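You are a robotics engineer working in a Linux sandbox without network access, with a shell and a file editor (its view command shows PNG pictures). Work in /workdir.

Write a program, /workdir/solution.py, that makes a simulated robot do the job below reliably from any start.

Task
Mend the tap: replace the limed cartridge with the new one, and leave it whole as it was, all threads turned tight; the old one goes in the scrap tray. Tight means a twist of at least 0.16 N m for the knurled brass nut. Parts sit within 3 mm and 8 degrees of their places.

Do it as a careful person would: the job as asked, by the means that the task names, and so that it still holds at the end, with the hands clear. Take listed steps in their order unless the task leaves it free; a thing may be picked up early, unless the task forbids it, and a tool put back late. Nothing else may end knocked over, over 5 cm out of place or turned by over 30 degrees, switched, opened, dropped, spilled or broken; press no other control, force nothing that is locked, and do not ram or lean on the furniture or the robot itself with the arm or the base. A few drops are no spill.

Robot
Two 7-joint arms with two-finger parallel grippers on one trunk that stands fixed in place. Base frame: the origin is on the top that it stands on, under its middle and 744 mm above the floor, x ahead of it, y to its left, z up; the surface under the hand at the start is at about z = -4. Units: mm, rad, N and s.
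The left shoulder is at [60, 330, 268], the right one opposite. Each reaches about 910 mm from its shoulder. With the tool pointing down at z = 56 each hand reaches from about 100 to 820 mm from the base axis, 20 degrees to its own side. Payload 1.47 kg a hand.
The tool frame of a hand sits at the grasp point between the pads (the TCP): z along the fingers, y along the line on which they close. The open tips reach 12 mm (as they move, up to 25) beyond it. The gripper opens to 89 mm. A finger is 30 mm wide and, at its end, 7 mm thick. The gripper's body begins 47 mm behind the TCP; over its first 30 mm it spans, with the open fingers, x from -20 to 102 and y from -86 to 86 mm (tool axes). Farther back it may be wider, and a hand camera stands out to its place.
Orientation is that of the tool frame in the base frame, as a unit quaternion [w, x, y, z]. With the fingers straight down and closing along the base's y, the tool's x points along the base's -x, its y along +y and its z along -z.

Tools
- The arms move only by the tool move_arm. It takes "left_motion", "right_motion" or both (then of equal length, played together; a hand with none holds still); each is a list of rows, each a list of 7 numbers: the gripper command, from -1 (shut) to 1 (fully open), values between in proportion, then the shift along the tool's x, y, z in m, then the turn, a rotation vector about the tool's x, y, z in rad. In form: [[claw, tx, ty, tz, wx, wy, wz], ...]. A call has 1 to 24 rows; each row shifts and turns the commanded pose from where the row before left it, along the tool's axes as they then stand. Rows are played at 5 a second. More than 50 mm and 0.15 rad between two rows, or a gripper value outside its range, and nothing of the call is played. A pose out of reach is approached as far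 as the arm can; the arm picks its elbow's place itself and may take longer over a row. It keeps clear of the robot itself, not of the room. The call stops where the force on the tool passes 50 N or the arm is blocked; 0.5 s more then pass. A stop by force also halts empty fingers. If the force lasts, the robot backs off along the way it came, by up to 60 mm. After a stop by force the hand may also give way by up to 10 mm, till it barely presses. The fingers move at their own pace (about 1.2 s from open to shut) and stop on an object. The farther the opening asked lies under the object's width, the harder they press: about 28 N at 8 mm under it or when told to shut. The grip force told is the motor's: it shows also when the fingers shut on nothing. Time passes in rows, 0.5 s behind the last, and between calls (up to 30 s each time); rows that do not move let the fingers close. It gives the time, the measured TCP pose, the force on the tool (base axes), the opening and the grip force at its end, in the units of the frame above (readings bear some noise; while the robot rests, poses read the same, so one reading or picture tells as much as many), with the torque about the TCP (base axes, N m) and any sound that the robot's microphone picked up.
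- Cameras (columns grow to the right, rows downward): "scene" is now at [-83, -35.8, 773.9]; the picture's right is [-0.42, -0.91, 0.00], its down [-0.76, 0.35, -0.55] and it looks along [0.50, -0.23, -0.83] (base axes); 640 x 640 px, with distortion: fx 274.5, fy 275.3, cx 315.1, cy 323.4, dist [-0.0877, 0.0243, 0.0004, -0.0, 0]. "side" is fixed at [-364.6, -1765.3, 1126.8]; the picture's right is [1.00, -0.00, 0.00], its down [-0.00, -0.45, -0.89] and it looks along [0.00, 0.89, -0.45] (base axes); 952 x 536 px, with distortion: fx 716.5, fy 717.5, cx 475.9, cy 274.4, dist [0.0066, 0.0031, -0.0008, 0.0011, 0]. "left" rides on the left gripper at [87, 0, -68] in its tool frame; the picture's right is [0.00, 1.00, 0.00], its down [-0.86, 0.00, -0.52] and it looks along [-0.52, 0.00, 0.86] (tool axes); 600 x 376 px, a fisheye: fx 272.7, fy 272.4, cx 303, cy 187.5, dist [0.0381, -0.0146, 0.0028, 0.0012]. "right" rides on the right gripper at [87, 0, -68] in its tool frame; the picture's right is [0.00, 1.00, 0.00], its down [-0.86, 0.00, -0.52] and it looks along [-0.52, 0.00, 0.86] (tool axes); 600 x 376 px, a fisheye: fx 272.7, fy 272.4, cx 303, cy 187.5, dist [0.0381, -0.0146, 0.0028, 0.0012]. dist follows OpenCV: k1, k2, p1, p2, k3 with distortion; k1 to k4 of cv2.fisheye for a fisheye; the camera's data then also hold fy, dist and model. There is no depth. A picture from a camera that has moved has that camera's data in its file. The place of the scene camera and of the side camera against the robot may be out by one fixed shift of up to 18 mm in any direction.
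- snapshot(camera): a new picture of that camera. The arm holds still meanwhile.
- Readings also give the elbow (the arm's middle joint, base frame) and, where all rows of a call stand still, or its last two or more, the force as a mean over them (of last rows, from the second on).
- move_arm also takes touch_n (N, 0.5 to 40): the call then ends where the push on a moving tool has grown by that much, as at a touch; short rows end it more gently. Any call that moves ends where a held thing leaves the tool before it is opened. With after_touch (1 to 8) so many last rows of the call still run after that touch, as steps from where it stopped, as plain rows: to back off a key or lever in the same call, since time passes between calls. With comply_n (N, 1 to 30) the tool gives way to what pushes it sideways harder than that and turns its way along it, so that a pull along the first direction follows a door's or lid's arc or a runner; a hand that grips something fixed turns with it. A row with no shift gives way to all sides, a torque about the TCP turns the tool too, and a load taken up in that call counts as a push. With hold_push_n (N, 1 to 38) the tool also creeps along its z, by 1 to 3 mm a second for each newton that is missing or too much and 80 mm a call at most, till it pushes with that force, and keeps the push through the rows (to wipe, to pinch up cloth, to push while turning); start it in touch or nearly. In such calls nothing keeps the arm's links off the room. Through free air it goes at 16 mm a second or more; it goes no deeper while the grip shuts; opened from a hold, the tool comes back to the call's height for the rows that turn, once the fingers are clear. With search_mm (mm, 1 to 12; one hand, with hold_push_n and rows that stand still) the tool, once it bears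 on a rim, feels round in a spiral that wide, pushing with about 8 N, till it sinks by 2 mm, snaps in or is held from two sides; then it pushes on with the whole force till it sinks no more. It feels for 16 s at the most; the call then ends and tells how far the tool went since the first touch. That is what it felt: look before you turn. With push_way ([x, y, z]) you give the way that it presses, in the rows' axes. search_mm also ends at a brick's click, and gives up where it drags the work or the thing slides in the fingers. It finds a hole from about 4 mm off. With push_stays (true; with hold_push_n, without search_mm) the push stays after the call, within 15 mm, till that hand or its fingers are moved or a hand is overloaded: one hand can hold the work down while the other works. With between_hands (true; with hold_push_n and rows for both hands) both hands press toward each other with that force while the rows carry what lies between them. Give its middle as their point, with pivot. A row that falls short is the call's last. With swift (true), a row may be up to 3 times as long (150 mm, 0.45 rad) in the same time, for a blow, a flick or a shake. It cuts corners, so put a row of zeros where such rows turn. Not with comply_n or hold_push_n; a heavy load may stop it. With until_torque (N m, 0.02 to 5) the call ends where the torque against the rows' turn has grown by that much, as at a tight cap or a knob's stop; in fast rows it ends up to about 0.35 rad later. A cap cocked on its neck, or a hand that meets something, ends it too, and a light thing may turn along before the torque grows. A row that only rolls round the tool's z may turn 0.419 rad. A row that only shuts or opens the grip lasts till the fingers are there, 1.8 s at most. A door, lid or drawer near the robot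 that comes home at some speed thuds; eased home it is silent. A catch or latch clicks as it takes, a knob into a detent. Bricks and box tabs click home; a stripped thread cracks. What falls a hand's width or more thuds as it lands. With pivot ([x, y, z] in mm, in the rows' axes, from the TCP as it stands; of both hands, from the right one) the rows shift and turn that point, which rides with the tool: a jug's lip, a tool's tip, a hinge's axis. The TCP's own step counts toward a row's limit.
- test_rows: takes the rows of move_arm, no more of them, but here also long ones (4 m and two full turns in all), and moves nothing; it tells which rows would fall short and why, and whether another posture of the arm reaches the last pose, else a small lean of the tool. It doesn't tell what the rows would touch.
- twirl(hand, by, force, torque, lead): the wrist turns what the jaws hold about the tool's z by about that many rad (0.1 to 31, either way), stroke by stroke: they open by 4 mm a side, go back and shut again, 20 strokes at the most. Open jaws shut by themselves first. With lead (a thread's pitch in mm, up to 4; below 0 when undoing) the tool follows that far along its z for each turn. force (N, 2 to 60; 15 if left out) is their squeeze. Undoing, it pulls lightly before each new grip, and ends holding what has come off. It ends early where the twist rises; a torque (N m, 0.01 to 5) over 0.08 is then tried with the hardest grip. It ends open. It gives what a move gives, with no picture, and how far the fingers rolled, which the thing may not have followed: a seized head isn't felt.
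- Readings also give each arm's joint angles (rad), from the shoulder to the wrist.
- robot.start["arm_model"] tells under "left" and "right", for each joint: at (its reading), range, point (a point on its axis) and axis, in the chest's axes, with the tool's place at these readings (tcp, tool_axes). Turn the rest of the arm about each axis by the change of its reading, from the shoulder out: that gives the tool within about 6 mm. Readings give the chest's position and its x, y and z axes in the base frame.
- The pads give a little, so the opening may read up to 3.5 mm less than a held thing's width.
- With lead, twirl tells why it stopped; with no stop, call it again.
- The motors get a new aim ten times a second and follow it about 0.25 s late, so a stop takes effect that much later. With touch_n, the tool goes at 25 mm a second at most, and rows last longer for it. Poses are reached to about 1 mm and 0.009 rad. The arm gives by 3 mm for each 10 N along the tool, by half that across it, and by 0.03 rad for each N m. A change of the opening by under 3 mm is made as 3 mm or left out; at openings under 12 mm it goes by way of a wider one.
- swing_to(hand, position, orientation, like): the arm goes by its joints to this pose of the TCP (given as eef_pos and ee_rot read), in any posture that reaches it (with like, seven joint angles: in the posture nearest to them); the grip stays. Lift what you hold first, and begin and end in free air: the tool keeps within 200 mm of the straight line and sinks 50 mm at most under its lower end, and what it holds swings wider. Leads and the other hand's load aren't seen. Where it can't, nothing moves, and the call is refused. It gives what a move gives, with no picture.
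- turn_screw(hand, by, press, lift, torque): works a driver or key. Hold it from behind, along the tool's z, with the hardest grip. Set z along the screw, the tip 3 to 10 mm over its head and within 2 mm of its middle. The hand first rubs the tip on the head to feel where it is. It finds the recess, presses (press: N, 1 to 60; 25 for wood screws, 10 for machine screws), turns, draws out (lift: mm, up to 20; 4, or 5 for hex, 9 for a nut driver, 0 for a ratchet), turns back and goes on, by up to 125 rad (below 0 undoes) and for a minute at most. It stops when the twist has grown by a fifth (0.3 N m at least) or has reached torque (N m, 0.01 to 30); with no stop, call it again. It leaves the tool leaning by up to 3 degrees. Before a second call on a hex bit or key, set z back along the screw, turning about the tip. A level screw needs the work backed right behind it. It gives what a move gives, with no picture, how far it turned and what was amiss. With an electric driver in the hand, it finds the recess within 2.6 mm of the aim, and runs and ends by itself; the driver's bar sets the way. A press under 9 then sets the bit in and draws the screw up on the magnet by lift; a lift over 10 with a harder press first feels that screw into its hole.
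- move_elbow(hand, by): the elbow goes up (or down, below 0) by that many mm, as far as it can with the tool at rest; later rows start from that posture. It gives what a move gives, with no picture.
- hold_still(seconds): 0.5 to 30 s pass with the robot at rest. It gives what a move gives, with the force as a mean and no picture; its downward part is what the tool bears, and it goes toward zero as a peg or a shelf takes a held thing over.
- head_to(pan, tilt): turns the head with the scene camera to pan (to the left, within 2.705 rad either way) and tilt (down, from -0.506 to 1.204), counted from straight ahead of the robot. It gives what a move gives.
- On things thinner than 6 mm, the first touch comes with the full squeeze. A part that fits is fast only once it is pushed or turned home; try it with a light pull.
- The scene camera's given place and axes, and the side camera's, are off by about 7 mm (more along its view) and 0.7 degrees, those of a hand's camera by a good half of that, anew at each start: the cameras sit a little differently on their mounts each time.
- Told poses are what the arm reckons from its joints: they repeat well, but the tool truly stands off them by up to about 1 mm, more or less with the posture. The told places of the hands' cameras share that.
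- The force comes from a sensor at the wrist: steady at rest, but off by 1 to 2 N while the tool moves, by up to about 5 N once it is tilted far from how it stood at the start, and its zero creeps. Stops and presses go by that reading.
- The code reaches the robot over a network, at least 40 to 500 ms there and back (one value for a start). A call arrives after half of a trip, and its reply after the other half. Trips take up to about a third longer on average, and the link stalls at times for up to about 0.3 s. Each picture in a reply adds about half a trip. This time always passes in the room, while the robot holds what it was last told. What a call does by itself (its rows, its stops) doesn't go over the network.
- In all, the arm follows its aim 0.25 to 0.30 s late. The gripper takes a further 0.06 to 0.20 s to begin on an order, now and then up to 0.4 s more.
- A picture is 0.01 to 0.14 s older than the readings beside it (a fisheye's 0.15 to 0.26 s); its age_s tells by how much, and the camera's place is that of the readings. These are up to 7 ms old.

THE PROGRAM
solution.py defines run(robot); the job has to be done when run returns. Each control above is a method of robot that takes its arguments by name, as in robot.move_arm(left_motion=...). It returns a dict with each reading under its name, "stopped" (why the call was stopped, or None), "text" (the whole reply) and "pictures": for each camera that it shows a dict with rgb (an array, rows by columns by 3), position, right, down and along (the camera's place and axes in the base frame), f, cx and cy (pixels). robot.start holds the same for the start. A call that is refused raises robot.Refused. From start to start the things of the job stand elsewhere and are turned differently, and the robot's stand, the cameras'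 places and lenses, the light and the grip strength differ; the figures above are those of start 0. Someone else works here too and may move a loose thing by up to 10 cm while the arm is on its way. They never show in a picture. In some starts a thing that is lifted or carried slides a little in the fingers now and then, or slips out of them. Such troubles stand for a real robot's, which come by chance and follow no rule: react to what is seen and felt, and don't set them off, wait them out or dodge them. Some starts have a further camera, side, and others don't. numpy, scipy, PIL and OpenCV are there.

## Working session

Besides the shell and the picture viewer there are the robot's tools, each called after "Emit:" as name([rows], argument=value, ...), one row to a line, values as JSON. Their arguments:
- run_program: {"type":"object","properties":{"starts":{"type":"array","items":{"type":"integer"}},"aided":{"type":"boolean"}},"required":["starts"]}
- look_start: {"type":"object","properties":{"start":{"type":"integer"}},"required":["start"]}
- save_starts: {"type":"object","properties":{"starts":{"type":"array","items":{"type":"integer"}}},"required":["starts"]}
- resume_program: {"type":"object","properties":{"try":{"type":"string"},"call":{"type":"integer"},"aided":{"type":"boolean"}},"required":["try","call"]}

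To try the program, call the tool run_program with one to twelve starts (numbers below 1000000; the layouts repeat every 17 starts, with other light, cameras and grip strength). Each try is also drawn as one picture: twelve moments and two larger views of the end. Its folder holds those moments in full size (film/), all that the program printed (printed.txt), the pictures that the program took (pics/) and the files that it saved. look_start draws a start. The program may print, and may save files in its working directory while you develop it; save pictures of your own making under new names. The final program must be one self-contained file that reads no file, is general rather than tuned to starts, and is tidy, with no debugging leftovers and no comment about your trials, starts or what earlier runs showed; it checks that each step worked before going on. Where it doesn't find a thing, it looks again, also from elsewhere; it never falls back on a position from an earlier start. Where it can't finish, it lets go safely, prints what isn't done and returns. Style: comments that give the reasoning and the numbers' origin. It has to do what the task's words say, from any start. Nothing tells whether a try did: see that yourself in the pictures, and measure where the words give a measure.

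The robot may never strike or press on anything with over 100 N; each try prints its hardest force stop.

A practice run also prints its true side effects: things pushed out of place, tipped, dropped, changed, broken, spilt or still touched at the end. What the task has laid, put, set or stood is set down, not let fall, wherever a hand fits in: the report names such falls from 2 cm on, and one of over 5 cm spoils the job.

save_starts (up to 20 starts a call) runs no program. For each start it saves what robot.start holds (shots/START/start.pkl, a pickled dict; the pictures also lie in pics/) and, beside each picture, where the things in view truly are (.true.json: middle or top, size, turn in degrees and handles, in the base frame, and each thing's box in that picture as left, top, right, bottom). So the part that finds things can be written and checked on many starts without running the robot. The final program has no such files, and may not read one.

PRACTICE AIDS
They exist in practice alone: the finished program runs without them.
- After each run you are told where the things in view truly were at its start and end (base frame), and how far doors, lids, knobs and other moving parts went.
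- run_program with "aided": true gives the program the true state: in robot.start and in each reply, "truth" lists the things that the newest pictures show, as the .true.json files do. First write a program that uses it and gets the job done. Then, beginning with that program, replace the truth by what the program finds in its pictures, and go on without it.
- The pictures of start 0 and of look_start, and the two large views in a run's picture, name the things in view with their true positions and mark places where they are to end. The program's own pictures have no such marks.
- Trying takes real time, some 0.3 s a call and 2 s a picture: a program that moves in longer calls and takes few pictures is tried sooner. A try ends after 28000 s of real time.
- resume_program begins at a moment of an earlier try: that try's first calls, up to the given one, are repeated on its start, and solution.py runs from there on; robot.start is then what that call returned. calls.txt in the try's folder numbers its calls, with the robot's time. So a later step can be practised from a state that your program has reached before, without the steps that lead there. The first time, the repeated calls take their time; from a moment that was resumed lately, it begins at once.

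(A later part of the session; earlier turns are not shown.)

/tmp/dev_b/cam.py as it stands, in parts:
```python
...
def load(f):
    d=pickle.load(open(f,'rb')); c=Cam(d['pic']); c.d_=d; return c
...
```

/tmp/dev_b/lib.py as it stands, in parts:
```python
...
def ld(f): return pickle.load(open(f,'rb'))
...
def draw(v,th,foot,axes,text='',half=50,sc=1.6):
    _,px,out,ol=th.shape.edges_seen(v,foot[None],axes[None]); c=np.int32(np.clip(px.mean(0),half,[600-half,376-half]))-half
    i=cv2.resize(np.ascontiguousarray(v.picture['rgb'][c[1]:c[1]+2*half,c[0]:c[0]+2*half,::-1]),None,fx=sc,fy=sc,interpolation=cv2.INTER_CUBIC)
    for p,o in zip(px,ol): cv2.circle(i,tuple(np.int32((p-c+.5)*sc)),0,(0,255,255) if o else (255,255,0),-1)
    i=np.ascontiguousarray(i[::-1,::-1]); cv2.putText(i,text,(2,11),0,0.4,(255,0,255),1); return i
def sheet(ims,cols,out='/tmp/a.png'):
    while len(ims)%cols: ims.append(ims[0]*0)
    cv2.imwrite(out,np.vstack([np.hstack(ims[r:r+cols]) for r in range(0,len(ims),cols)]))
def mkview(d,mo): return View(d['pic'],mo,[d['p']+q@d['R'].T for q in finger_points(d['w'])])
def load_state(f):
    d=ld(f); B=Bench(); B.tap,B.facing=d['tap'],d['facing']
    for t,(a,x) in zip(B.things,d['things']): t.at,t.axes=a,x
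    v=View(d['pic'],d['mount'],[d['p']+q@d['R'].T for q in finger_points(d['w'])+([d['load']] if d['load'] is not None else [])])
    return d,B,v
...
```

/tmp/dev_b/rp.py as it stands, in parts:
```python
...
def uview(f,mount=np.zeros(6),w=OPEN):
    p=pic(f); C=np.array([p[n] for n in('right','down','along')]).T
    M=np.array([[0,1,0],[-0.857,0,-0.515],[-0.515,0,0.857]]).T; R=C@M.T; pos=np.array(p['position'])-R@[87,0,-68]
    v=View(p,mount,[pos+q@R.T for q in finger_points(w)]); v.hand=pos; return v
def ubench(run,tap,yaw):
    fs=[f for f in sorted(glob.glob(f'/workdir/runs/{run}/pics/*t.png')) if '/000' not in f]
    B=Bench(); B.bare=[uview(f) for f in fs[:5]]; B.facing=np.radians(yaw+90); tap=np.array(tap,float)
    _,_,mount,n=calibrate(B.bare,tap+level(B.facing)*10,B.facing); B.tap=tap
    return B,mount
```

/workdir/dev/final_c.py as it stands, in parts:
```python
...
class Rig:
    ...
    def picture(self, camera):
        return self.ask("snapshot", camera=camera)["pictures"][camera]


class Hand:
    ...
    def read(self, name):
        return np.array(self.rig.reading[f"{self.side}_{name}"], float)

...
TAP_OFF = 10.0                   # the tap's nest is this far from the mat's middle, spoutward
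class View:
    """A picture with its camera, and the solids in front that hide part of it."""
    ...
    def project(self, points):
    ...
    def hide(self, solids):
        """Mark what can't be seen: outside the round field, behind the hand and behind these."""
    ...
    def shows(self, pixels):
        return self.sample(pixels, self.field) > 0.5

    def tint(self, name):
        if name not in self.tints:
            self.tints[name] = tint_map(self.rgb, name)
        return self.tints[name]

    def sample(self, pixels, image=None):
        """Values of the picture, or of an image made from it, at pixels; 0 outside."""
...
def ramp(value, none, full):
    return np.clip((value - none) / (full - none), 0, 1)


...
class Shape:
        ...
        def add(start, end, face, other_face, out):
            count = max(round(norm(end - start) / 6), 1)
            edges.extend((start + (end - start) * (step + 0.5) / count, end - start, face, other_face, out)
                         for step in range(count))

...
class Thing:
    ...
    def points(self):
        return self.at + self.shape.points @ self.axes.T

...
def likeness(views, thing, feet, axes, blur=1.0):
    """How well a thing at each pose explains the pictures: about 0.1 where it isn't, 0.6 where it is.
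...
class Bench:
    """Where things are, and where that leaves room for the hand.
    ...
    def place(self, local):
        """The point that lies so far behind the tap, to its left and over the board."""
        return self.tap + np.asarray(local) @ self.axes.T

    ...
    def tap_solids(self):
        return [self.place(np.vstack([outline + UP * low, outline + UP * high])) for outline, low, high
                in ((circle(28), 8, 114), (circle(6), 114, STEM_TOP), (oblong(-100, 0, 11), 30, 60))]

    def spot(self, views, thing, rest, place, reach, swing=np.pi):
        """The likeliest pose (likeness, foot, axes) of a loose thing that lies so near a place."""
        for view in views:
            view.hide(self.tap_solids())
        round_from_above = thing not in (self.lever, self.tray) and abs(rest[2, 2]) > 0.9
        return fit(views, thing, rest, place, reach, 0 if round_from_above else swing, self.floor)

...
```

```bash
cd /workdir; for f in /tmp/a.py /tmp/f.py /tmp/g.py /tmp/h.py dev/rp.py dev/build.sh dev/ed.py; do echo "=== $f"; cat $f; done; ls runs | tail -15
```

```text
=== /tmp/a.py
exec(open('/workdir/dev/rp.py').read())
run='042_start307'; B,m=ubench(run,[249,-154,8.5],-80)
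ids=sorted(int(f.split('/')[-1].split('_')[0]) for f in glob.glob(f'runs/{run}/pics/*_right.png')); print(ids[:50])
i0=len(ids)-108; ims=[];t=[]
for s in [ids[i0-1:i0]]+list(zip(*[iter(ids[i0:i0+12])]*4)):
    V=[uview(f'runs/{run}/pics/{i:03d}_right.png',m) for i in s]
    mer,foot,ax=B.spot(V,B.cover,np.eye(3),np.array([275,34,30.]),8); print(s,round(mer,2),foot.round(),[round(float(likeness([v],B.cover,foot[None],ax[None])[0]),2) for v in V],'bare',likeness(B.bare,B.cover,foot[None],ax[None]))
    if len(s)>1: print('  ',[p.round()[:2].tolist() for p in patches(V,B.cover,flat(V[0].hand)+UP*B.tap[2],B.possible)],B.sighting(V,B.cover,V[0].hand)[:2])
    for v in V:
        if len(ims)<5:
            ims.append(draw(v,B.cover,foot,ax,'',60,1.8)); v.picture=dict(v.picture,rgb=np.uint8(np.dstack([v.tint('chrome')]*3)*255)); t.append(draw(v,B.cover,foot,ax,'',60,1.8))
sheet(ims+t,5)
=== /tmp/f.py
exec(open('/workdir/dev/stills.py').read())
import collections
cnt=collections.Counter(); D=[]
for dd,n,k in stills('0[234]*'):
    s=dd.split('start')[1]
    if cnt[s,k]>=2 or not os.path.exists(f'{dd}/{n:03d}.pkl'): continue
    try: d,B,v=load_state(f'{dd}/{n:03d}.pkl')
    except Exception: continue
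    th=getattr(B,k); t=T(d,th.name)
    if th.at is None or not t: continue
    m,foot,ax=B.spot([v],th,th.axes,th.middle,8,0.3)
    if norm(foot+ax@[29.5*(k=='lever'),0,th.height/2]-t['centre'])>6: continue
    cnt[s,k]+=1; D.append((s,k,f'{dd}/{n:03d}.pkl',foot,ax))
pickle.dump(D,open('/tmp/D.pkl','wb')); print(len(D))
=== /tmp/g.py
import sys
exec(open('/workdir/dev/lib.py').read())
import collections
D=pickle.load(open('/tmp/D.pkl','rb')); B=Bench(); tm0=tint_map
def run(name,lo,up,tm=None,only=None):
    global tint_map
    tint_map=tm or tm0; R=collections.defaultdict(list)
    for s,k,f,foot,ax in D:
        if only and k not in only: continue
        d,B_,v=load_state(f); v.hide(B_.tap_solids()); raw=cv2.GaussianBlur(np.float32(v.picture['rgb']),(0,0),.7)
        for j,gain in enumerate(([1,1,1],[.88,1,1],[1.12,1,1],[.8,.8,.8],[1.25,1.25,1.25])):
            v.rgb=np.minimum(raw*np.float32(gain),255); v.tints={}
            r,g,_=np.moveaxis(cv2.blur(v.rgb,(7,7))+8,-1,0); p=np.percentile((r/g)[::2,::2],2)
            v.rgb[...,0]*=np.clip(np.clip(p,lo,.74)/p,.82,up)
            R[k,j].append(likeness([v],getattr(B,k),foot[None],ax[None])[0])
    print(name)
    for k in sorted({k for k,j in R}): print(f'  {k:6}',' | '.join('%.2f %.2f %.2f'%tuple(np.percentile(R[k,j],[0,5,50])) for j in range(5)),flush=True)
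if __name__=='__main__' and len(sys.argv)==1:
    run('now',0,1); run('two-sided .62',.62,1.25)
=== /tmp/h.py
import sys; sys.argv.append('x')
exec(open('/tmp/g.py').read())
def mk(a,lo,hi,g0=0.35,g1=-0.1):
    def tm(rgb,t):
        if t!='black': return tm0(rgb,t)
        red, green, blue = np.moveaxis(np.log((rgb + 8) / 84), -1, 0); warm=red-green
        return np.float32(ramp(warm-a*green,lo,hi)*ramp(green,g0,g1)*ramp(warm,.5,.3))
    return tm
run('lo .57',.57,1.25,only=('cover','lever'))
for p in ((.3,-.2,.1),(.3,-.2,.2),(.45,-.2,.1),(.45,-.15,.15),(.45,-.2,.25),(.6,-.15,.25),(.6,-.05,.3)): run(str(p),.57,1.25,mk(*p),('lever',))
=== dev/rp.py
# replay helpers for unaided runs (png + json)
exec(open('/workdir/dev/lib.py').read())
import json
def pic(f):
    p=json.load(open(f[:-4]+'.json')); p['rgb']=cv2.imread(f)[:,:,::-1].copy(); return p
def uview(f,mount=np.zeros(6),w=OPEN):
    p=pic(f); C=np.array([p[n] for n in('right','down','along')]).T
    M=np.array([[0,1,0],[-0.857,0,-0.515],[-0.515,0,0.857]]).T; R=C@M.T; pos=np.array(p['position'])-R@[87,0,-68]
    v=View(p,mount,[pos+q@R.T for q in finger_points(w)]); v.hand=pos; return v
def ubench(run,tap,yaw):
    fs=[f for f in sorted(glob.glob(f'/workdir/runs/{run}/pics/*t.png')) if '/000' not in f]
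    B=Bench(); B.bare=[uview(f) for f in fs[:5]]; B.facing=np.radians(yaw+90); tap=np.array(tap,float)
    _,_,mount,n=calibrate(B.bare,tap+level(B.facing)*10,B.facing); B.tap=tap
    return B,mount
=== dev/build.sh
#!/bin/bash
cd /workdir
if [ "$1" = final ]; then cat dev/p0.py dev/p1a.py dev/p1b.py dev/p2.py dev/p3.py | grep -v '#D$' > solution.py
else cat dev/p0.py dev/p1a.py dev/p1b.py dev/p2.py dev/p3.py dev/dbg.py "$@" > solution.py; fi
python -c "import solution; solution.Bench()"; python -m pyflakes solution.py 2>/dev/null; wc -l solution.py
=== dev/ed.py
def sub(f,a,b):
    f='/workdir/dev/'+f+'.py'; s=open(f).read(); assert s.count(a)==1,(f,a,s.count(a)); open(f,'w').write(s.replace(a,b))
def block(f,a,b,new):
    f='/workdir/dev/'+f+'.py'; s=open(f).read(); i=s.index(a); j=s.index(b,i) if b else len(s); open(f,'w').write(s[:i]+new+s[j:])
041_start213
041_start215
041_start58203
042_start300
042_start301
042_start302
042_start303
042_start304
042_start305
042_start306
042_start307
042_start308
042_start309
042_start310
042_start313
```

```bash
cd /workdir; cat > /tmp/b.py <<'E'
exec(open('/workdir/dev/rp.py').read())
import collections
# share of red in the greenest fiftieth, over all runs' hand pictures (first 5 looks) 
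R=[]
for d in sorted(glob.glob('runs/0[34]*')):
    fs=[f for f in sorted(glob.glob(d+'/pics/*t.png')) if '/000' not in f]
    if len(fs)<12: continue
    sh=[];bl=[];wh=[]
    for f in fs[:24:3]:
        rgb=np.float32(cv2.imread(f)[:,:,::-1]); r,g,b=np.moveaxis(cv2.blur(rgb,(7,7))+8,-1,0)
        p=np.percentile(r/g,2); m=(r/g)<=np.percentile(r/g,10)
        sh.append(p); bl.append(np.median((b/g)[m]))
    R.append((np.median(sh),min(sh),max(sh),np.median(bl),d))
seen=set()
for r in sorted(R):
    s=r[-1].split('start')[1]
    if s in seen: continue
    seen.add(s); print('%.2f %.2f %.2f  b %.2f %s'%r)
E
python /tmp/b.py | awk 'NR<=8 || NR>=55'
```

```text
0.49 0.42 0.57  b 0.87 runs/039_start123457
0.51 0.44 0.59  b 1.07 runs/042_start308
0.52 0.45 0.59  b 1.03 runs/039_start31417
0.52 0.43 0.66  b 0.91 runs/040_start212
0.53 0.42 0.59  b 0.98 runs/038_start207
0.55 0.42 0.64  b 0.89 runs/032_start112
0.55 0.45 0.63  b 0.94 runs/038_start205
0.55 0.52 0.60  b 0.98 runs/031_start35
0.74 0.66 0.80  b 0.99 runs/039_start215
0.74 0.63 0.81  b 0.96 runs/038_start211
0.74 0.66 0.77  b 1.00 runs/037_start5022
0.74 0.48 0.79  b 0.84 runs/032_start114
0.75 0.67 0.77  b 0.89 runs/042_start300
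0.75 0.71 0.79  b 1.03 runs/031_start39
0.76 0.64 0.81  b 0.98 runs/031_start36
0.77 0.59 0.84  b 0.87 runs/042_start310
0.78 0.54 0.81  b 0.85 runs/041_start58203
0.78 0.66 0.82  b 0.99 runs/037_start5005
0.78 0.75 0.81  b 0.98 runs/042_start313
0.80 0.66 0.83  b 0.84 runs/032_start123
0.81 0.70 0.86  b 0.82 runs/042_start307
```

```bash
cd /workdir; cat dev/lib.py; cat dev/sights.py; cat runs/042_start307/printed.txt | head -30
```

```text
import glob,pickle,re,time,json,os
for f in ('p0','p1a','p1b','p2'):
    if os.path.exists(f'/workdir/dev/{f}.py'): exec(open(f'/workdir/dev/{f}.py').read())
exec(open('/workdir/dev/dbg.py').read())
np.set_printoptions(suppress=True,linewidth=200,precision=2)
def ld(f): return pickle.load(open(f,'rb'))
def start_truth(s):
    tr=[]
    for f in glob.glob(f'/workdir/shots/{s}/**/*.true.json',recursive=True):
        j=json.load(open(f)); tr+=j if isinstance(j,list) else j.get('things',[])
    return {'truth':tr}
def draw(v,th,foot,axes,text='',half=50,sc=1.6):
    _,px,out,ol=th.shape.edges_seen(v,foot[None],axes[None]); c=np.int32(np.clip(px.mean(0),half,[600-half,376-half]))-half
    i=cv2.resize(np.ascontiguousarray(v.picture['rgb'][c[1]:c[1]+2*half,c[0]:c[0]+2*half,::-1]),None,fx=sc,fy=sc,interpolation=cv2.INTER_CUBIC)
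    for p,o in zip(px,ol): cv2.circle(i,tuple(np.int32((p-c+.5)*sc)),0,(0,255,255) if o else (255,255,0),-1)
    i=np.ascontiguousarray(i[::-1,::-1]); cv2.putText(i,text,(2,11),0,0.4,(255,0,255),1); return i
def sheet(ims,cols,out='/tmp/a.png'):
    while len(ims)%cols: ims.append(ims[0]*0)
    cv2.imwrite(out,np.vstack([np.hstack(ims[r:r+cols]) for r in range(0,len(ims),cols)]))
def mkview(d,mo): return View(d['pic'],mo,[d['p']+q@d['R'].T for q in finger_points(d['w'])])
def load_state(f):
    d=ld(f); B=Bench(); B.tap,B.facing=d['tap'],d['facing']
    for t,(a,x) in zip(B.things,d['things']): t.at,t.axes=a,x
    v=View(d['pic'],d['mount'],[d['p']+q@d['R'].T for q in finger_points(d['w'])+([d['load']] if d['load'] is not None else [])])
    return d,B,v
def masked(v): return np.ascontiguousarray(np.uint8(v.picture['rgb'][:,:,::-1]*(0.7+.3*v.field[...,None])+[60,0,0]*(1-v.field[...,None])))
def pic(f):
    j=json.load(open(f[:-4]+'.json')); j['rgb']=cv2.imread(f)[:,:,::-1]; return j
def unaided(dd,z):
    fs=[f for f in sorted(glob.glob(f'/workdir/runs/{dd}/pics/*.png')) if not f.split('/')[-1].startswith('000')]
    B=Bench(); _,B.tap,B.facing=find_mat([View(pic(fs[0]))]); B.tap[2]=z
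    B.bare=[View(pic(f)) for f in fs[1:6]]
    B.tap,fa,mo,_=calibrate(B.bare,B.tap,B.facing); m,at,ax=B.spot_on_tap(B.bare,B.lever,15); B.tap[:2]=at[:2]; B.facing=fa if np.cos(heading(ax[:,0])-fa)<0 else fa+np.pi
    return B,{int(f.split('/')[-1][:3]):View(pic(f),mo) for f in fs[1:]}
import sys
exec(open('/workdir/dev/lib.py').read())
for f in sys.argv[4:]: exec(open(f).read())
K={'limed cartridge':'limed','new cartridge':'new','scrap tray':'tray'}; n=0; bad=0
for d0 in sorted(glob.glob(f'/workdir/runs/{sys.argv[1]}_start*'))[int(sys.argv[3])::2]:
    last=None
    for l in open(d0+'/printed.txt'):
        m=re.match(r'SIGHT (.*) pic (\d+) merit (\S+)',l)
        if not m or int(m[2])<8 or not re.search(sys.argv[2],m[1]): continue
        a=int(m[2]); S=[load_state(f'{d0}/{i:03d}.pkl') for i in range(a-3,a+1)]; d,B,_=S[-1]; part=getattr(B,K.get(m[1],m[1]))
        t=next((T(s[0],m[1]) for s in S if T(s[0],m[1])),None)
        key=(m[1],t and t['centre'])
        if key==last: continue
        last=key
        B.bare=[mkview(ld(f'{d0}/{i:03d}.pkl'),d['mount']) for i in range(2,7)]; t0=time.time()
        mer,foot,ax=B.sighting([s[2] for s in S],part,d['p']); n+=1
        c=foot+ax@[29.5*(m[1]=='lever'),0,part.height/2]; tl=np.degrees(np.arccos(np.clip(ax[2,2],-1,1)))
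        if not t or norm(c-t['centre'])>4 or abs(tl-t['tilt'])>8 or mer<0.47:
            bad+=1; print(d0[14:],a,m[1],f'{mer:.2f} (was {m[3]})',t and (c-t['centre']).round(),round(tl),t and t['tilt'],t and B.local(t['centre']).round(),f'{time.time()-t0:.0f}s',flush=True)
print(n,bad)
Trying again: the lever slipped in the fingers.
Trying again: the cover is not where it was.
Trying again: the cover is nowhere to be seen.
Trying again: the cover is nowhere to be seen.
Trying again: the cover is nowhere to be seen.
Trying again: the cover is nowhere to be seen.
Trying again: the cover is nowhere to be seen.
Trying again: the cover is nowhere to be seen.
Trying again: the cover is nowhere to be seen.
Trying again: the cover is nowhere to be seen.
Stopped: the cover is nowhere to be seen.
Not done: put on the cover, put on the lever, see that the limed cartridge is in the tray
```

```bash
cd /workdir; cat > /tmp/b.py <<'E'
exec(open('/workdir/dev/rp.py').read())
import collections
D=pickle.load(open('/tmp/D.pkl','rb'))
def stats(v,B,foot,ax):
    raw=cv2.GaussianBlur(np.float32(v.picture['rgb']),(0,0),.7)
    r,g,b=np.moveaxis(np.log((raw+8)/84),-1,0); w,c=r-g,b-g
    m=np.zeros(w.shape,np.uint8); pts=foot+B.cover.shape.points@ax.T
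    cv2.fillConvexPoly(m,cv2.convexHull(np.int32(v.project(pts))),1)
    inn=cv2.erode(m,np.ones((3,3)))>0; ring=(cv2.dilate(m,np.ones((31,31)))>0)&~(cv2.dilate(m,np.ones((5,5)))>0)&(v.field>0)
    grid=B.place([[a+TAP_OFF,l,0] for a in range(-120,121,6) for l in range(-290,291,6)]); px=v.project(grid); ok=v.shows(px)
    mat=np.median(v.sample(px[ok],np.float32(np.dstack([w,c,g]))),axis=0)
    P=lambda x:'%5.2f %5.2f %5.2f'%tuple(np.percentile(x,[10,50,90]))
    return mat,f'mat {mat[0]:5.2f} {mat[1]:5.2f} {mat[2]:5.2f} | ring w {P(w[ring]-mat[0])} | cover w {P(w[inn]-mat[0])} c {P(c[inn]-mat[1])} g {P(g[inn]-mat[2])}'
R=[];seen=set()
for s,k,f,foot,ax in D:
    if k!='cover' or s in seen: continue
    seen.add(s); d,B,v=load_state(f); v.hide(B.tap_solids()); m,t=stats(v,B,foot,ax); R.append((m[0],s,t))
run='042_start307'; B,mo=ubench(run,[249,-154,8.5],-80)
ids=sorted(int(f.split('/')[-1].split('_')[0]) for f in glob.glob(f'runs/{run}/pics/*_right.png')); i0=len(ids)-108
for i in ids[i0-2:i0+4]:
    v=uview(f'runs/{run}/pics/{i:03d}_right.png',mo); v.hide(B.tap_solids()); m,t=stats(v,B,np.array([275,34,8.5]),np.eye(3)); R.append((m[0],'307',t))
for r in sorted(R): print('%6s %s'%r[1:])
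E
python /tmp/b.py
```

```text
    35 mat -0.40 -0.03 -0.05 | ring w -0.36 -0.17 -0.05 | cover w  0.17  0.34  0.43 c -0.07  0.07  0.11 g -1.53  0.07  0.35
     3 mat -0.40 -0.08 -0.14 | ring w -0.29 -0.07  0.46 | cover w -0.20  0.29  0.38 c -0.06  0.07  0.09 g -1.57  0.17  0.59
   212 mat -0.38 -0.10  0.06 | ring w -0.60 -0.21 -0.14 | cover w -0.00  0.30  0.38 c -0.04  0.09  0.13 g -1.53 -0.02  0.36
    19 mat -0.36  0.05 -0.07 | ring w -0.37 -0.10 -0.03 | cover w  0.08  0.31  0.37 c -0.10  0.03  0.05 g -1.62  0.26  0.61
    22 mat -0.36 -0.06 -0.01 | ring w -0.11 -0.04  0.03 | cover w -0.23  0.28  0.32 c  0.03  0.12  0.15 g -1.17  0.16  1.02
    23 mat -0.36 -0.17 -0.10 | ring w -0.22 -0.06  0.02 | cover w  0.18  0.39  0.47 c -0.12  0.11  0.14 g -1.52  0.10  0.65
    16 mat -0.34 -0.14 -0.00 | ring w -0.29 -0.05  0.01 | cover w  0.12  0.30  0.36 c -0.23  0.06  0.10 g -1.63  0.24  0.75
    45 mat -0.34 -0.00  0.05 | ring w -0.23 -0.11 -0.05 | cover w -0.07  0.28  0.34 c -0.07  0.04  0.08 g -1.85 -0.10  0.41
    27 mat -0.33 -0.04  0.00 | ring w -0.45 -0.12 -0.03 | cover w  0.10  0.27  0.35 c -0.20  0.03  0.08 g -1.79  0.20  0.71
  5001 mat -0.31 -0.03 -0.02 | ring w -0.16 -0.06  0.00 | cover w  0.11  0.31  0.38 c -0.15  0.04  0.06 g -1.42  0.24  0.78
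    29 mat -0.30 -0.06 -0.01 | ring w -0.23 -0.07 -0.00 | cover w  0.08  0.29  0.37 c -0.16  0.05  0.08 g -1.78  0.14  0.64
  5002 mat -0.30 -0.02 -0.17 | ring w -0.31 -0.10 -0.01 | cover w  0.17  0.33  0.44 c -0.15  0.06  0.09 g -1.51  0.20  0.99
    32 mat -0.30 -0.06 -0.03 | ring w -0.16 -0.06  0.53 | cover w -0.27  0.27  0.31 c -0.02  0.05  0.07 g -1.15  0.28  0.61
    30 mat -0.29  0.02  0.22 | ring w -0.18 -0.09 -0.05 | cover w -0.07  0.24  0.30 c -0.07  0.06  0.09 g -1.90  0.02  0.37
    47 mat -0.29 -0.06  0.15 | ring w -0.10 -0.04  0.00 | cover w -0.02  0.20  0.32 c -0.08  0.07  0.10 g -1.07  0.22  0.70
    20 mat -0.27 -0.07  0.12 | ring w -0.20 -0.12 -0.05 | cover w -0.01  0.24  0.29 c -0.06  0.08  0.12 g -1.58 -0.18  0.31
   109 mat -0.27 -0.07  0.09 | ring w -0.19 -0.08 -0.01 | cover w -0.19  0.34  0.39 c -0.08  0.01  0.06 g -1.95 -0.08  0.27
    10 mat -0.27 -0.01  0.03 | ring w -0.28 -0.06  0.01 | cover w  0.08  0.31  0.35 c -0.12  0.07  0.09 g -1.02  0.32  0.76
    48 mat -0.26  0.05 -0.02 | ring w -0.11 -0.01  0.52 | cover w -0.24  0.25  0.29 c -0.07  0.05  0.09 g -1.44  0.20  0.97
     7 mat -0.25 -0.10  0.14 | ring w -0.25 -0.06 -0.02 | cover w -0.16  0.25  0.31 c -0.09  0.09  0.14 g -1.44  0.16  0.50
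    31 mat -0.25 -0.03 -0.15 | ring w -0.21 -0.07  0.40 | cover w -0.22  0.24  0.28 c -0.05  0.04  0.08 g -1.27  0.26  0.65
    26 mat -0.25 -0.05 -0.03 | ring w -0.31 -0.04  0.02 | cover w -0.10  0.20  0.31 c -0.11  0.05  0.08 g -1.15  0.15  0.62
     1 mat -0.24  0.02  0.11 | ring w -0.27 -0.12  0.16 | cover w  0.18  0.26  0.37 c -0.20  0.03  0.09 g -2.03 -0.09  0.33
    39 mat -0.24  0.02 -0.34 | ring w -0.18 -0.05  0.02 | cover w -0.20  0.28  0.32 c -0.05  0.08  0.11 g -1.26  0.26  1.14
  5022 mat -0.24  0.00  0.28 | ring w -0.16 -0.01  0.21 | cover w  0.18  0.22  0.39 c -0.13  0.08  0.13 g -1.88  0.11  0.70
    40 mat -0.23 -0.11 -0.12 | ring w -0.13 -0.04  0.00 | cover w  0.15  0.30  0.39 c -0.14  0.10  0.13 g -1.72  0.21  0.66
    12 mat -0.23 -0.10  0.02 | ring w -0.24 -0.11 -0.05 | cover w -0.00  0.25  0.31 c -0.11  0.10  0.13 g -1.42 -0.04  0.48
    21 mat -0.22  0.03  0.05 | ring w -0.20 -0.05  0.55 | cover w -0.21  0.22  0.27 c -0.03  0.09  0.14 g -1.54  0.04  0.34
    38 mat -0.21 -0.03  0.07 | ring w -0.06 -0.00  0.03 | cover w  0.17  0.24  0.34 c -0.10  0.07  0.11 g -1.77 -0.08  0.47
    28 mat -0.21 -0.08 -0.32 | ring w -0.22 -0.12 -0.04 | cover w  0.03  0.29  0.36 c -0.13  0.08  0.12 g -1.49 -0.08  0.38
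     5 mat -0.21  0.02  0.05 | ring w -0.06 -0.01  0.02 | cover w  0.07  0.23  0.32 c -0.04  0.08  0.11 g -1.10  0.02  0.50
    25 mat -0.20 -0.04  0.11 | ring w -0.15 -0.06 -0.02 | cover w -0.02  0.19  0.28 c -0.11  0.09  0.13 g -1.82 -0.11  0.44
   215 mat -0.19 -0.01  0.12 | ring w -0.30 -0.05  0.43 | cover w -0.20  0.23  0.27 c -0.05  0.04  0.10 g -1.69 -0.06  0.47
    18 mat -0.19 -0.03  0.22 | ring w -0.25 -0.08 -0.03 | cover w  0.02  0.23  0.35 c -0.21  0.05  0.08 g -1.83  0.00  0.44
  5005 mat -0.19 -0.01  0.25 | ring w -0.10 -0.02  0.02 | cover w -0.11  0.27  0.32 c -0.05  0.02  0.05 g -1.62 -0.16  0.19
     9 mat -0.18 -0.02 -0.04 | ring w -0.55 -0.04  0.01 | cover w -0.06  0.22  0.27 c -0.08  0.03  0.06 g -1.57 -0.02  0.31
   123 mat -0.17 -0.16  0.05 | ring w -0.18 -0.03  0.03 | cover w  0.21  0.27  0.44 c -0.11  0.10  0.13 g -1.35  0.22  0.92
 58203 mat -0.16 -0.14  0.22 | ring w -0.28 -0.06 -0.03 | cover w -0.07  0.23  0.32 c -0.18  0.10  0.14 g -2.00 -0.21  0.33
    36 mat -0.16 -0.01  0.18 | ring w -0.55 -0.15 -0.09 | cover w -0.10  0.27  0.32 c -0.13  0.05  0.09 g -1.97 -0.12  0.28
   213 mat -0.14 -0.11 -0.01 | ring w -0.54 -0.03  0.01 | cover w  0.02  0.22  0.30 c -0.10  0.09  0.12 g -1.62  0.06  0.42
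   307 mat -0.14 -0.20 -0.07 | ring w -0.12 -0.03  0.01 | cover w -0.09  0.26  0.33 c -0.07  0.12  0.15 g -1.44  0.02  0.66
   307 mat -0.13 -0.20 -0.12 | ring w -0.43 -0.04  0.01 | cover w -0.27  0.33  0.41 c -0.16  0.02  0.11 g -1.36 -0.25  0.24
    17 mat -0.12 -0.05  0.13 | ring w -0.16 -0.08 -0.03 | cover w -0.01  0.23  0.32 c -0.13  0.08  0.11 g -1.66  0.05  0.53
   307 mat -0.12 -0.19 -0.10 | ring w -0.41 -0.05 -0.00 | cover w -0.00  0.30  0.36 c -0.14  0.09  0.14 g -1.68 -0.09  0.27
   307 mat -0.09 -0.19 -0.14 | ring w -0.47 -0.07 -0.01 | cover w -0.03  0.27  0.32 c -0.13  0.11  0.15 g -1.50  0.11  0.56
   307 mat -0.08 -0.18 -0.03 | ring w -0.49 -0.06 -0.01 | cover w -0.23  0.26  0.29 c -0.12  0.11  0.13 g -1.35  0.04  0.80
   307 mat -0.08 -0.19 -0.14 | ring w -0.38 -0.09 -0.05 | cover w -0.01  0.22  0.30 c -0.12  0.10  0.15 g -1.73 -0.13  0.27
```

```bash
cd /workdir; cat > /tmp/c.py <<'E'
# data set: views with true pose + the mat's colour over that start's first five hand views
exec(open('/workdir/dev/rp.py').read())
D=pickle.load(open('/tmp/D.pkl','rb'))
def matcol(B,views):
    grid=B.place([[a+TAP_OFF,l,0] for a in range(-120,121,10) for l in range(-290,291,10)]); S=[]
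    for v in views:
        v.hide([]); px=v.project(grid); S.append(v.sample(px[v.shows(px)],cv2.GaussianBlur(np.float32(v.picture['rgb']),(0,0),.7)))
    return np.vstack(S)
M={};E=[]
for s,k,f,foot,ax in D:
    dd=os.path.dirname(f); d,B,v=load_state(f)
    if dd not in M:
        try: M[dd]=matcol(B,[mkview(ld(f'{dd}/{i:03d}.pkl'),d['mount']) for i in range(2,7)])
        except Exception as e: M[dd]=None
    if M[dd] is None: continue
    v.hide(B.tap_solids()); E.append((s,k,v,foot,ax,np.percentile(M[dd],[50,65],axis=0),np.percentile(matcol(B,[load_state(f)[2]]),[50,65],axis=0)))
run='042_start307'; B,mo=ubench(run,[249,-154,8.5],-80); m=np.percentile(matcol(B,B.bare),[50,65],axis=0)
ids=sorted(int(f.split('/')[-1].split('_')[0]) for f in glob.glob(f'runs/{run}/pics/*_right.png')); i0=len(ids)-108
for i in ids[i0-2:i0+2]:
    v=uview(f'runs/{run}/pics/{i:03d}_right.png',mo); own=np.percentile(matcol(B,[v]),[50,65],axis=0); _,foot,ax=B.spot([v],B.cover,np.eye(3),np.array([275,34,30.]),3); E.append(('307','cover',v,foot,ax,m,own))
out=[(s,k,dict(picture=v.picture,field=np.uint8(v.field),axes=v.axes,pos=v.pos),*r) for s,k,v,*r in E]
pickle.dump(out,open('/tmp/E.pkl','wb')); print(len(E))
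W=lambda c:(np.log((c[0]+8)/(c[1]+8)),np.log((c[2]+8)/(c[1]+8)),np.log((c[1]+8)/84))
R=[]
for s,k,v,foot,ax,m,own in E:
    if k!='cover': continue
    raw=cv2.GaussianBlur(np.float32(v.picture['rgb']),(0,0),.7); r,g,b=np.moveaxis(np.log((raw+8)/84),-1,0)
    k_=np.zeros(r.shape,np.uint8); cv2.fillConvexPoly(k_,cv2.convexHull(np.int32(v.project(foot+B.cover.shape.points@ax.T))),1)
    R.append([np.percentile((r-g)[k_>0],65),W(m[0])[0],W(m[1])[0],W(own[0])[0],W(own[1])[0]])
R=np.array(R); print('cover warm',np.percentile(R[:,0],[0,5,50,95,100]))
for j,n in enumerate(('start50','start65','own50','own65')): print(n,np.percentile(R[:,0]-R[:,j+1],[0,5,50,95,100]))
A=np.array([e[5][0] for e in E]); print('mat rgb',np.percentile(A,[0,50,100],axis=0))
print('own - start',np.percentile([np.subtract(W(e[6][0]),W(e[5][0])) for e in E],[0,5,50,95,100],axis=0))
E
python /tmp/c.py
```

```text
547
cover warm [-0.1  -0.07  0.03  0.13  0.22]
start50 [0.15 0.16 0.22 0.31 0.36]
start65 [0.1  0.12 0.19 0.24 0.33]
own50 [-0.16 -0.01  0.25  0.34  0.39]
own65 [-0.1   0.02  0.21  0.32  0.37]
mat rgb [[ 39.66  57.45  51.81]
 [ 60.16  77.58  74.52]
 [ 86.3  107.5  107.9 ]]
own - start [[-0.24 -0.16 -0.44]
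 [-0.1  -0.07 -0.27]
 [ 0.04 -0.01 -0.04]
 [ 0.27  0.01  0.16]
 [ 0.5   0.05  0.39]]
```

```bash
cd /workdir; cat > /tmp/g2.py <<'E'
exec(open('/workdir/dev/lib.py').read())
import collections
E=pickle.load(open('/tmp/E.pkl','rb')); B=Bench(); tm0=tint_map
def mkv(d):
    v=View(d['picture']); v.axes,v.pos,v.field=d['axes'],d['pos'],np.float32(d['field']); return v
NOM=np.array([57.,76,72])
def run(name,mode,tm=None,only=None,power=(1,1)):
    global tint_map
    tint_map=tm or tm0; R=collections.defaultdict(list); worst=collections.defaultdict(list)
    for s,k,d,foot,ax,m,own in E:
        if only and k not in only: continue
        v=mkv(d)
        if mode:
            g=NOM/m[0]; g=(g/g[1])**power[0]*g[1]**power[1]
            v.rgb=cv2.GaussianBlur(np.float32(v.picture['rgb']),(0,0),.7)*np.float32(g)
        x=likeness([v],getattr(B,k),foot[None],ax[None])[0]; R[k].append(x); worst[k].append((round(float(x),2),s))
    print(name)
    for k in sorted(R): print(f'  {k:6}',len(R[k]),'%.2f %.2f %.2f %.2f'%tuple(np.percentile(R[k],[0,5,25,50])),sorted(worst[k])[:4],flush=True)
E
cat > /tmp/h2.py <<'E'
exec(open('/tmp/g2.py').read())
run('now',0); run('colour',1,power=(1,0)); run('colour+bright',1); run('half bright',1,power=(1,.5))
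E
python /tmp/h2.py
```

```text
now
  cover  86 0.30 0.47 0.57 0.64 [(0.3, '123'), (0.3, '307'), (0.38, '3'), (0.43, '48')]
  lever  78 0.51 0.54 0.63 0.68 [(0.51, '28'), (0.52, '12'), (0.54, '212'), (0.54, '212')]
  limed  60 0.57 0.62 0.68 0.72 [(0.57, '20'), (0.58, '28'), (0.61, '12'), (0.62, '19')]
  new    84 0.44 0.53 0.61 0.68 [(0.44, '58203'), (0.46, '58203'), (0.52, '9'), (0.53, '23')]
  nut    84 0.36 0.44 0.60 0.71 [(0.36, '35'), (0.39, '21'), (0.42, '1'), (0.42, '213')]
  ring   82 0.59 0.62 0.67 0.76 [(0.59, '5022'), (0.6, '16'), (0.6, '22'), (0.61, '17')]
  tray   73 0.72 0.74 0.77 0.79 [(0.72, '213'), (0.72, '28'), (0.72, '47'), (0.74, '10')]
colour
  cover  86 0.37 0.49 0.59 0.64 [(0.37, '3'), (0.43, '123'), (0.46, '48'), (0.48, '5002')]
  lever  78 0.49 0.56 0.63 0.67 [(0.49, '212'), (0.49, '9'), (0.5, '5022'), (0.51, '212')]
  limed  60 0.55 0.62 0.67 0.71 [(0.55, '20'), (0.55, '28'), (0.58, '12'), (0.62, '19')]
  new    84 0.52 0.57 0.64 0.70 [(0.52, '45'), (0.52, '9'), (0.54, '5'), (0.56, '25')]
  nut    84 0.34 0.45 0.60 0.72 [(0.34, '213'), (0.36, '35'), (0.37, '21'), (0.43, '1')]
  ring   82 0.42 0.58 0.64 0.77 [(0.42, '17'), (0.51, '12'), (0.53, '5022'), (0.56, '27')]
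  tray   73 0.73 0.74 0.76 0.78 [(0.73, '28'), (0.73, '47'), (0.74, '16'), (0.74, '17')]
colour+bright
  cover  86 0.41 0.48 0.59 0.64 [(0.41, '215'), (0.43, '123'), (0.45, '3'), (0.46, '48')]
  lever  78 0.43 0.57 0.63 0.68 [(0.43, '9'), (0.5, '212'), (0.52, '212'), (0.55, '5022')]
  limed  60 0.57 0.61 0.66 0.71 [(0.57, '20'), (0.6, '26'), (0.61, '12'), (0.62, '17')]
  new    84 0.53 0.55 0.64 0.70 [(0.53, '45'), (0.54, '5'), (0.54, '9'), (0.55, '25')]
  nut    84 0.36 0.43 0.60 0.72 [(0.36, '21'), (0.36, '213'), (0.37, '35'), (0.42, '1')]
  ring   82 0.40 0.56 0.66 0.77 [(0.4, '17'), (0.49, '5022'), (0.53, '12'), (0.54, '5005')]
  tray   73 0.72 0.74 0.76 0.78 [(0.72, '17'), (0.72, '36'), (0.72, '47'), (0.73, '8')]
half bright
  cover  86 0.42 0.49 0.59 0.64 [(0.42, '3'), (0.43, '123'), (0.46, '215'), (0.46, '48')]
  lever  78 0.46 0.57 0.63 0.67 [(0.46, '9'), (0.49, '212'), (0.51, '212'), (0.54, '5022')]
  limed  60 0.56 0.61 0.66 0.71 [(0.56, '20'), (0.59, '12'), (0.6, '28'), (0.61, '26')]
  new    84 0.53 0.56 0.64 0.70 [(0.53, '45'), (0.53, '9'), (0.54, '5'), (0.55, '29')]
  nut    84 0.35 0.44 0.60 0.72 [(0.35, '213'), (0.36, '21'), (0.37, '35'), (0.42, '1')]
  ring   82 0.41 0.56 0.65 0.77 [(0.41, '17'), (0.51, '5022'), (0.52, '12'), (0.56, '27')]
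  tray   73 0.72 0.74 0.76 0.78 [(0.72, '47'), (0.73, '17'), (0.73, '36'), (0.74, '20')]
```

```bash
cd /workdir; nproc; cat dev/falses.py; cat > /tmp/h2.py <<'E'
exec(open('/tmp/g2.py').read())
def mk(**T):
    def tm(rgb,t):
        if t not in T: return tm0(rgb,t)
        red, green, blue = np.moveaxis(np.log((rgb + 8) / 84), -1, 0); warm=red-green; cold=blue-green
        return np.float32(np.prod(eval(T[t]),axis=0))
    return tm
run('.75,.5',1,power=(.75,.5))
for lo,hi,a,b in ((-.2,-.1,.25,.12),(-.22,-.1,.3,.17),(-.24,-.12,.3,.17),(-.2,-.08,.3,.17)):
  for p in ((1,.5),(.75,.5)):
    run(str((p,lo,hi,a,b)),1,mk(chrome=f'[ramp(np.maximum(warm, 0.3 * green - 0.3), {lo},{hi}), ramp(warm, {a},{b}),ramp(abs(cold), 0.4, 0.25), ramp(green, -0.8, -0.4)]'),('cover',),p)
for lo,hi in ((.4,.65),(.35,.6)):
  for p in ((1,.5),(.75,.5)):
    run(str((p,lo,hi)),1,mk(red=f'[ramp(warm,{lo},{hi})]'),('ring','tray'),p)
E
python /tmp/h2.py
```

```text
2
import sys
exec(open('/workdir/dev/lib.py').read())
import collections; cnt=collections.Counter(); n=0
for d0 in sorted(glob.glob('/workdir/runs/02[78]_start*')+glob.glob('/workdir/runs/0[34]*_start*'))[int(sys.argv[1])::2]:
    places=[]
    for l in open(d0+'/printed.txt'):
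        m=re.match(r'SIGHT (.*) pic (\d+) merit (\S+)',l)
        if not m or int(m[2])<8 or not os.path.exists(f'{d0}/{int(m[2]):03d}.pkl'): continue
        a=int(m[2]); d=ld(f'{d0}/{a:03d}.pkl')
        if any(norm(d['p']-p)<130 for p in places): continue
        places.append(d['p'])
        S=[load_state(f'{d0}/{i:03d}.pkl') for i in range(a-3,a+1)]; d,B,_=S[-1]; V=[s[2] for s in S]
        B.bare=[mkview(ld(f'{d0}/{i:03d}.pkl'),d['mount']) for i in range(2,7)]; n+=1
        for th in B.things:
            t=next((T(s[0],th.name) for s in S if T(s[0],th.name)),None)
            true=np.array(t['centre']) if t else th.at if th.at is not None else np.zeros(3)
            for v in V+B.bare: v.hide(B.tap_solids())
            best=(0,)
            for p in patches(V,th,flat(d['p'])+UP*B.tap[2],B.possible):
                if norm(flat(p-true))<60: continue
                for r in th.rests:
                    mer,foot,ax=B.spot(V,th,r,p,max(16,th.height/3))
                    if th not in (B.new,B.tray): mer-=max(likeness(B.bare,th,foot[None],ax[None])[0]-.2,0)
                    mer=(mer+.08*B.lies_free(th,foot[None],30))*B.possible(foot)
                    if mer>best[0] and norm(flat(foot-true))>70: best=(mer,foot,ax)
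            if best[0]>.42:
                mid=best[1]+best[2]@th.shape.middle
                near=min((q for s in S for q in s[0]['truth'] if 'centre' in q and 'board' not in q['name']),key=lambda q:norm(flat(mid-q['centre'])))
                print(d0[14:],a,th.name,f'{best[0]:.2f}',B.local(mid).round(),mid.round()[:2],near['name'],round(norm(flat(mid-near['centre']))),flush=True)
print('sets',n)
.75,.5
  cover  86 0.42 0.49 0.59 0.65 [(0.42, '123'), (0.42, '3'), (0.45, '48'), (0.46, '215')]
  lever  78 0.47 0.57 0.64 0.68 [(0.47, '212'), (0.48, '9'), (0.49, '212'), (0.55, '5022')]
  limed  60 0.57 0.62 0.67 0.71 [(0.57, '20'), (0.61, '12'), (0.61, '28'), (0.62, '19')]
  new    84 0.53 0.55 0.63 0.70 [(0.53, '9'), (0.54, '45'), (0.54, '5'), (0.54, '58203')]
  nut    84 0.36 0.44 0.60 0.72 [(0.36, '35'), (0.37, '21'), (0.37, '213'), (0.42, '1')]
  ring   82 0.46 0.58 0.66 0.77 [(0.46, '17'), (0.52, '5022'), (0.55, '12'), (0.55, '27')]
  tray   73 0.72 0.74 0.76 0.78 [(0.72, '47'), (0.74, '17'), (0.74, '20'), (0.74, '36')]
((1, 0.5), -0.2, -0.1, 0.25, 0.12)
  cover  86 0.42 0.49 0.59 0.64 [(0.42, '3'), (0.43, '123'), (0.46, '215'), (0.46, '48')]
((0.75, 0.5), -0.2, -0.1, 0.25, 0.12)
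  cover  86 0.42 0.49 0.59 0.65 [(0.42, '123'), (0.42, '3'), (0.45, '48'), (0.46, '215')]
((1, 0.5), -0.22, -0.1, 0.3, 0.17)
  cover  86 0.42 0.48 0.60 0.64 [(0.42, '3'), (0.43, '123'), (0.45, '48'), (0.46, '215')]
((0.75, 0.5), -0.22, -0.1, 0.3, 0.17)
  cover  86 0.41 0.50 0.60 0.65 [(0.41, '123'), (0.41, '3'), (0.44, '48'), (0.46, '215')]
((1, 0.5), -0.24, -0.12, 0.3, 0.17)
  cover  86 0.42 0.48 0.60 0.65 [(0.42, '123'), (0.42, '3'), (0.44, '48'), (0.46, '215')]
((0.75, 0.5), -0.24, -0.12, 0.3, 0.17)
  cover  86 0.39 0.49 0.60 0.66 [(0.39, '123'), (0.41, '3'), (0.42, '48'), (0.46, '215')]
((1, 0.5), -0.2, -0.08, 0.3, 0.17)
  cover  86 0.42 0.47 0.58 0.62 [(0.42, '3'), (0.43, '123'), (0.46, '21'), (0.46, '215')]
((0.75, 0.5), -0.2, -0.08, 0.3, 0.17)
  cover  86 0.41 0.50 0.60 0.65 [(0.41, '3'), (0.42, '123'), (0.45, '48'), (0.46, '215')]
((1, 0.5), 0.4, 0.65)
  ring   82 0.47 0.61 0.65 0.75 [(0.47, '17'), (0.57, '5022'), (0.58, '12'), (0.61, '27')]
  tray   73 0.72 0.74 0.75 0.78 [(0.72, '32'), (0.72, '47'), (0.73, '20'), (0.74, '212')]
((0.75, 0.5), 0.4, 0.65)
  ring   82 0.53 0.61 0.66 0.75 [(0.53, '17'), (0.59, '5022'), (0.6, '27'), (0.61, '12')]
  tray   73 0.72 0.74 0.75 0.79 [(0.72, '32'), (0.72, '47'), (0.73, '20'), (0.74, '213')]
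((1, 0.5), 0.35, 0.6)
  ring   82 0.52 0.63 0.66 0.74 [(0.52, '17'), (0.61, '47'), (0.62, '12'), (0.62, '5022')]
  tray   73 0.69 0.72 0.75 0.78 [(0.69, '32'), (0.72, '20'), (0.72, '212'), (0.72, '28')]
((0.75, 0.5), 0.35, 0.6)
  ring   82 0.57 0.63 0.66 0.74 [(0.57, '17'), (0.61, '47'), (0.62, '5001'), (0.63, '27')]
  tray   73 0.69 0.72 0.75 0.78 [(0.69, '32'), (0.72, '20'), (0.72, '213'), (0.72, '28')]
```

```bash
cd /workdir; cat > /tmp/h3.py <<'E'
exec(open('/tmp/h2.py').read().split("run('.75")[0])
tm=mk(red='[ramp(warm,.35,.6)]',chrome='[ramp(np.maximum(warm, 0.3 * green - 0.3), -.2,-.1), ramp(warm, .3,.17),ramp(abs(cold), 0.4, 0.25), ramp(green, -0.8, -0.4)]')
run('.7',1,tm,power=(.7,.7))
R=[]
for s,k,d,foot,ax,m,own in E:
    v=mkv(d); v.rgb=cv2.GaussianBlur(np.float32(v.picture['rgb']),(0,0),.7)*np.float32((NOM/m[0])**.7); th=getattr(B,k)
    R.append((likeness([v],th,foot[None],ax[None])[0],s,th,v,foot,ax))
R.sort(key=lambda r:r[0]); a=[];b=[]
for x,s,th,v,foot,ax in R[:8]:
    a.append(draw(v,th,foot,ax,f'{s} {x:.2f}',75,1.0)); v.picture=dict(v.picture,rgb=np.uint8(np.dstack([v.tint(th.tint)*(.5+.5*v.field)]*3)*255)); b.append(draw(v,th,foot,ax,'',75,1.0))
sheet(a+b,8)
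E
python /tmp/h3.py
```

```text
.7
  cover  86 0.41 0.50 0.60 0.65 [(0.41, '123'), (0.42, '3'), (0.44, '215'), (0.45, '48')]
  lever  78 0.47 0.57 0.64 0.68 [(0.47, '212'), (0.47, '9'), (0.49, '212'), (0.55, '5022')]
  limed  60 0.57 0.62 0.67 0.71 [(0.57, '20'), (0.62, '12'), (0.62, '19'), (0.62, '26')]
  new    84 0.52 0.55 0.63 0.70 [(0.52, '58203'), (0.53, '9'), (0.54, '25'), (0.54, '58203')]
  nut    84 0.36 0.43 0.60 0.72 [(0.36, '35'), (0.37, '21'), (0.38, '213'), (0.42, '1')]
  ring   82 0.57 0.63 0.66 0.74 [(0.57, '17'), (0.61, '47'), (0.62, '5022'), (0.63, '27')]
  tray   73 0.70 0.72 0.75 0.78 [(0.7, '32'), (0.72, '20'), (0.72, '213'), (0.72, '28')]
```

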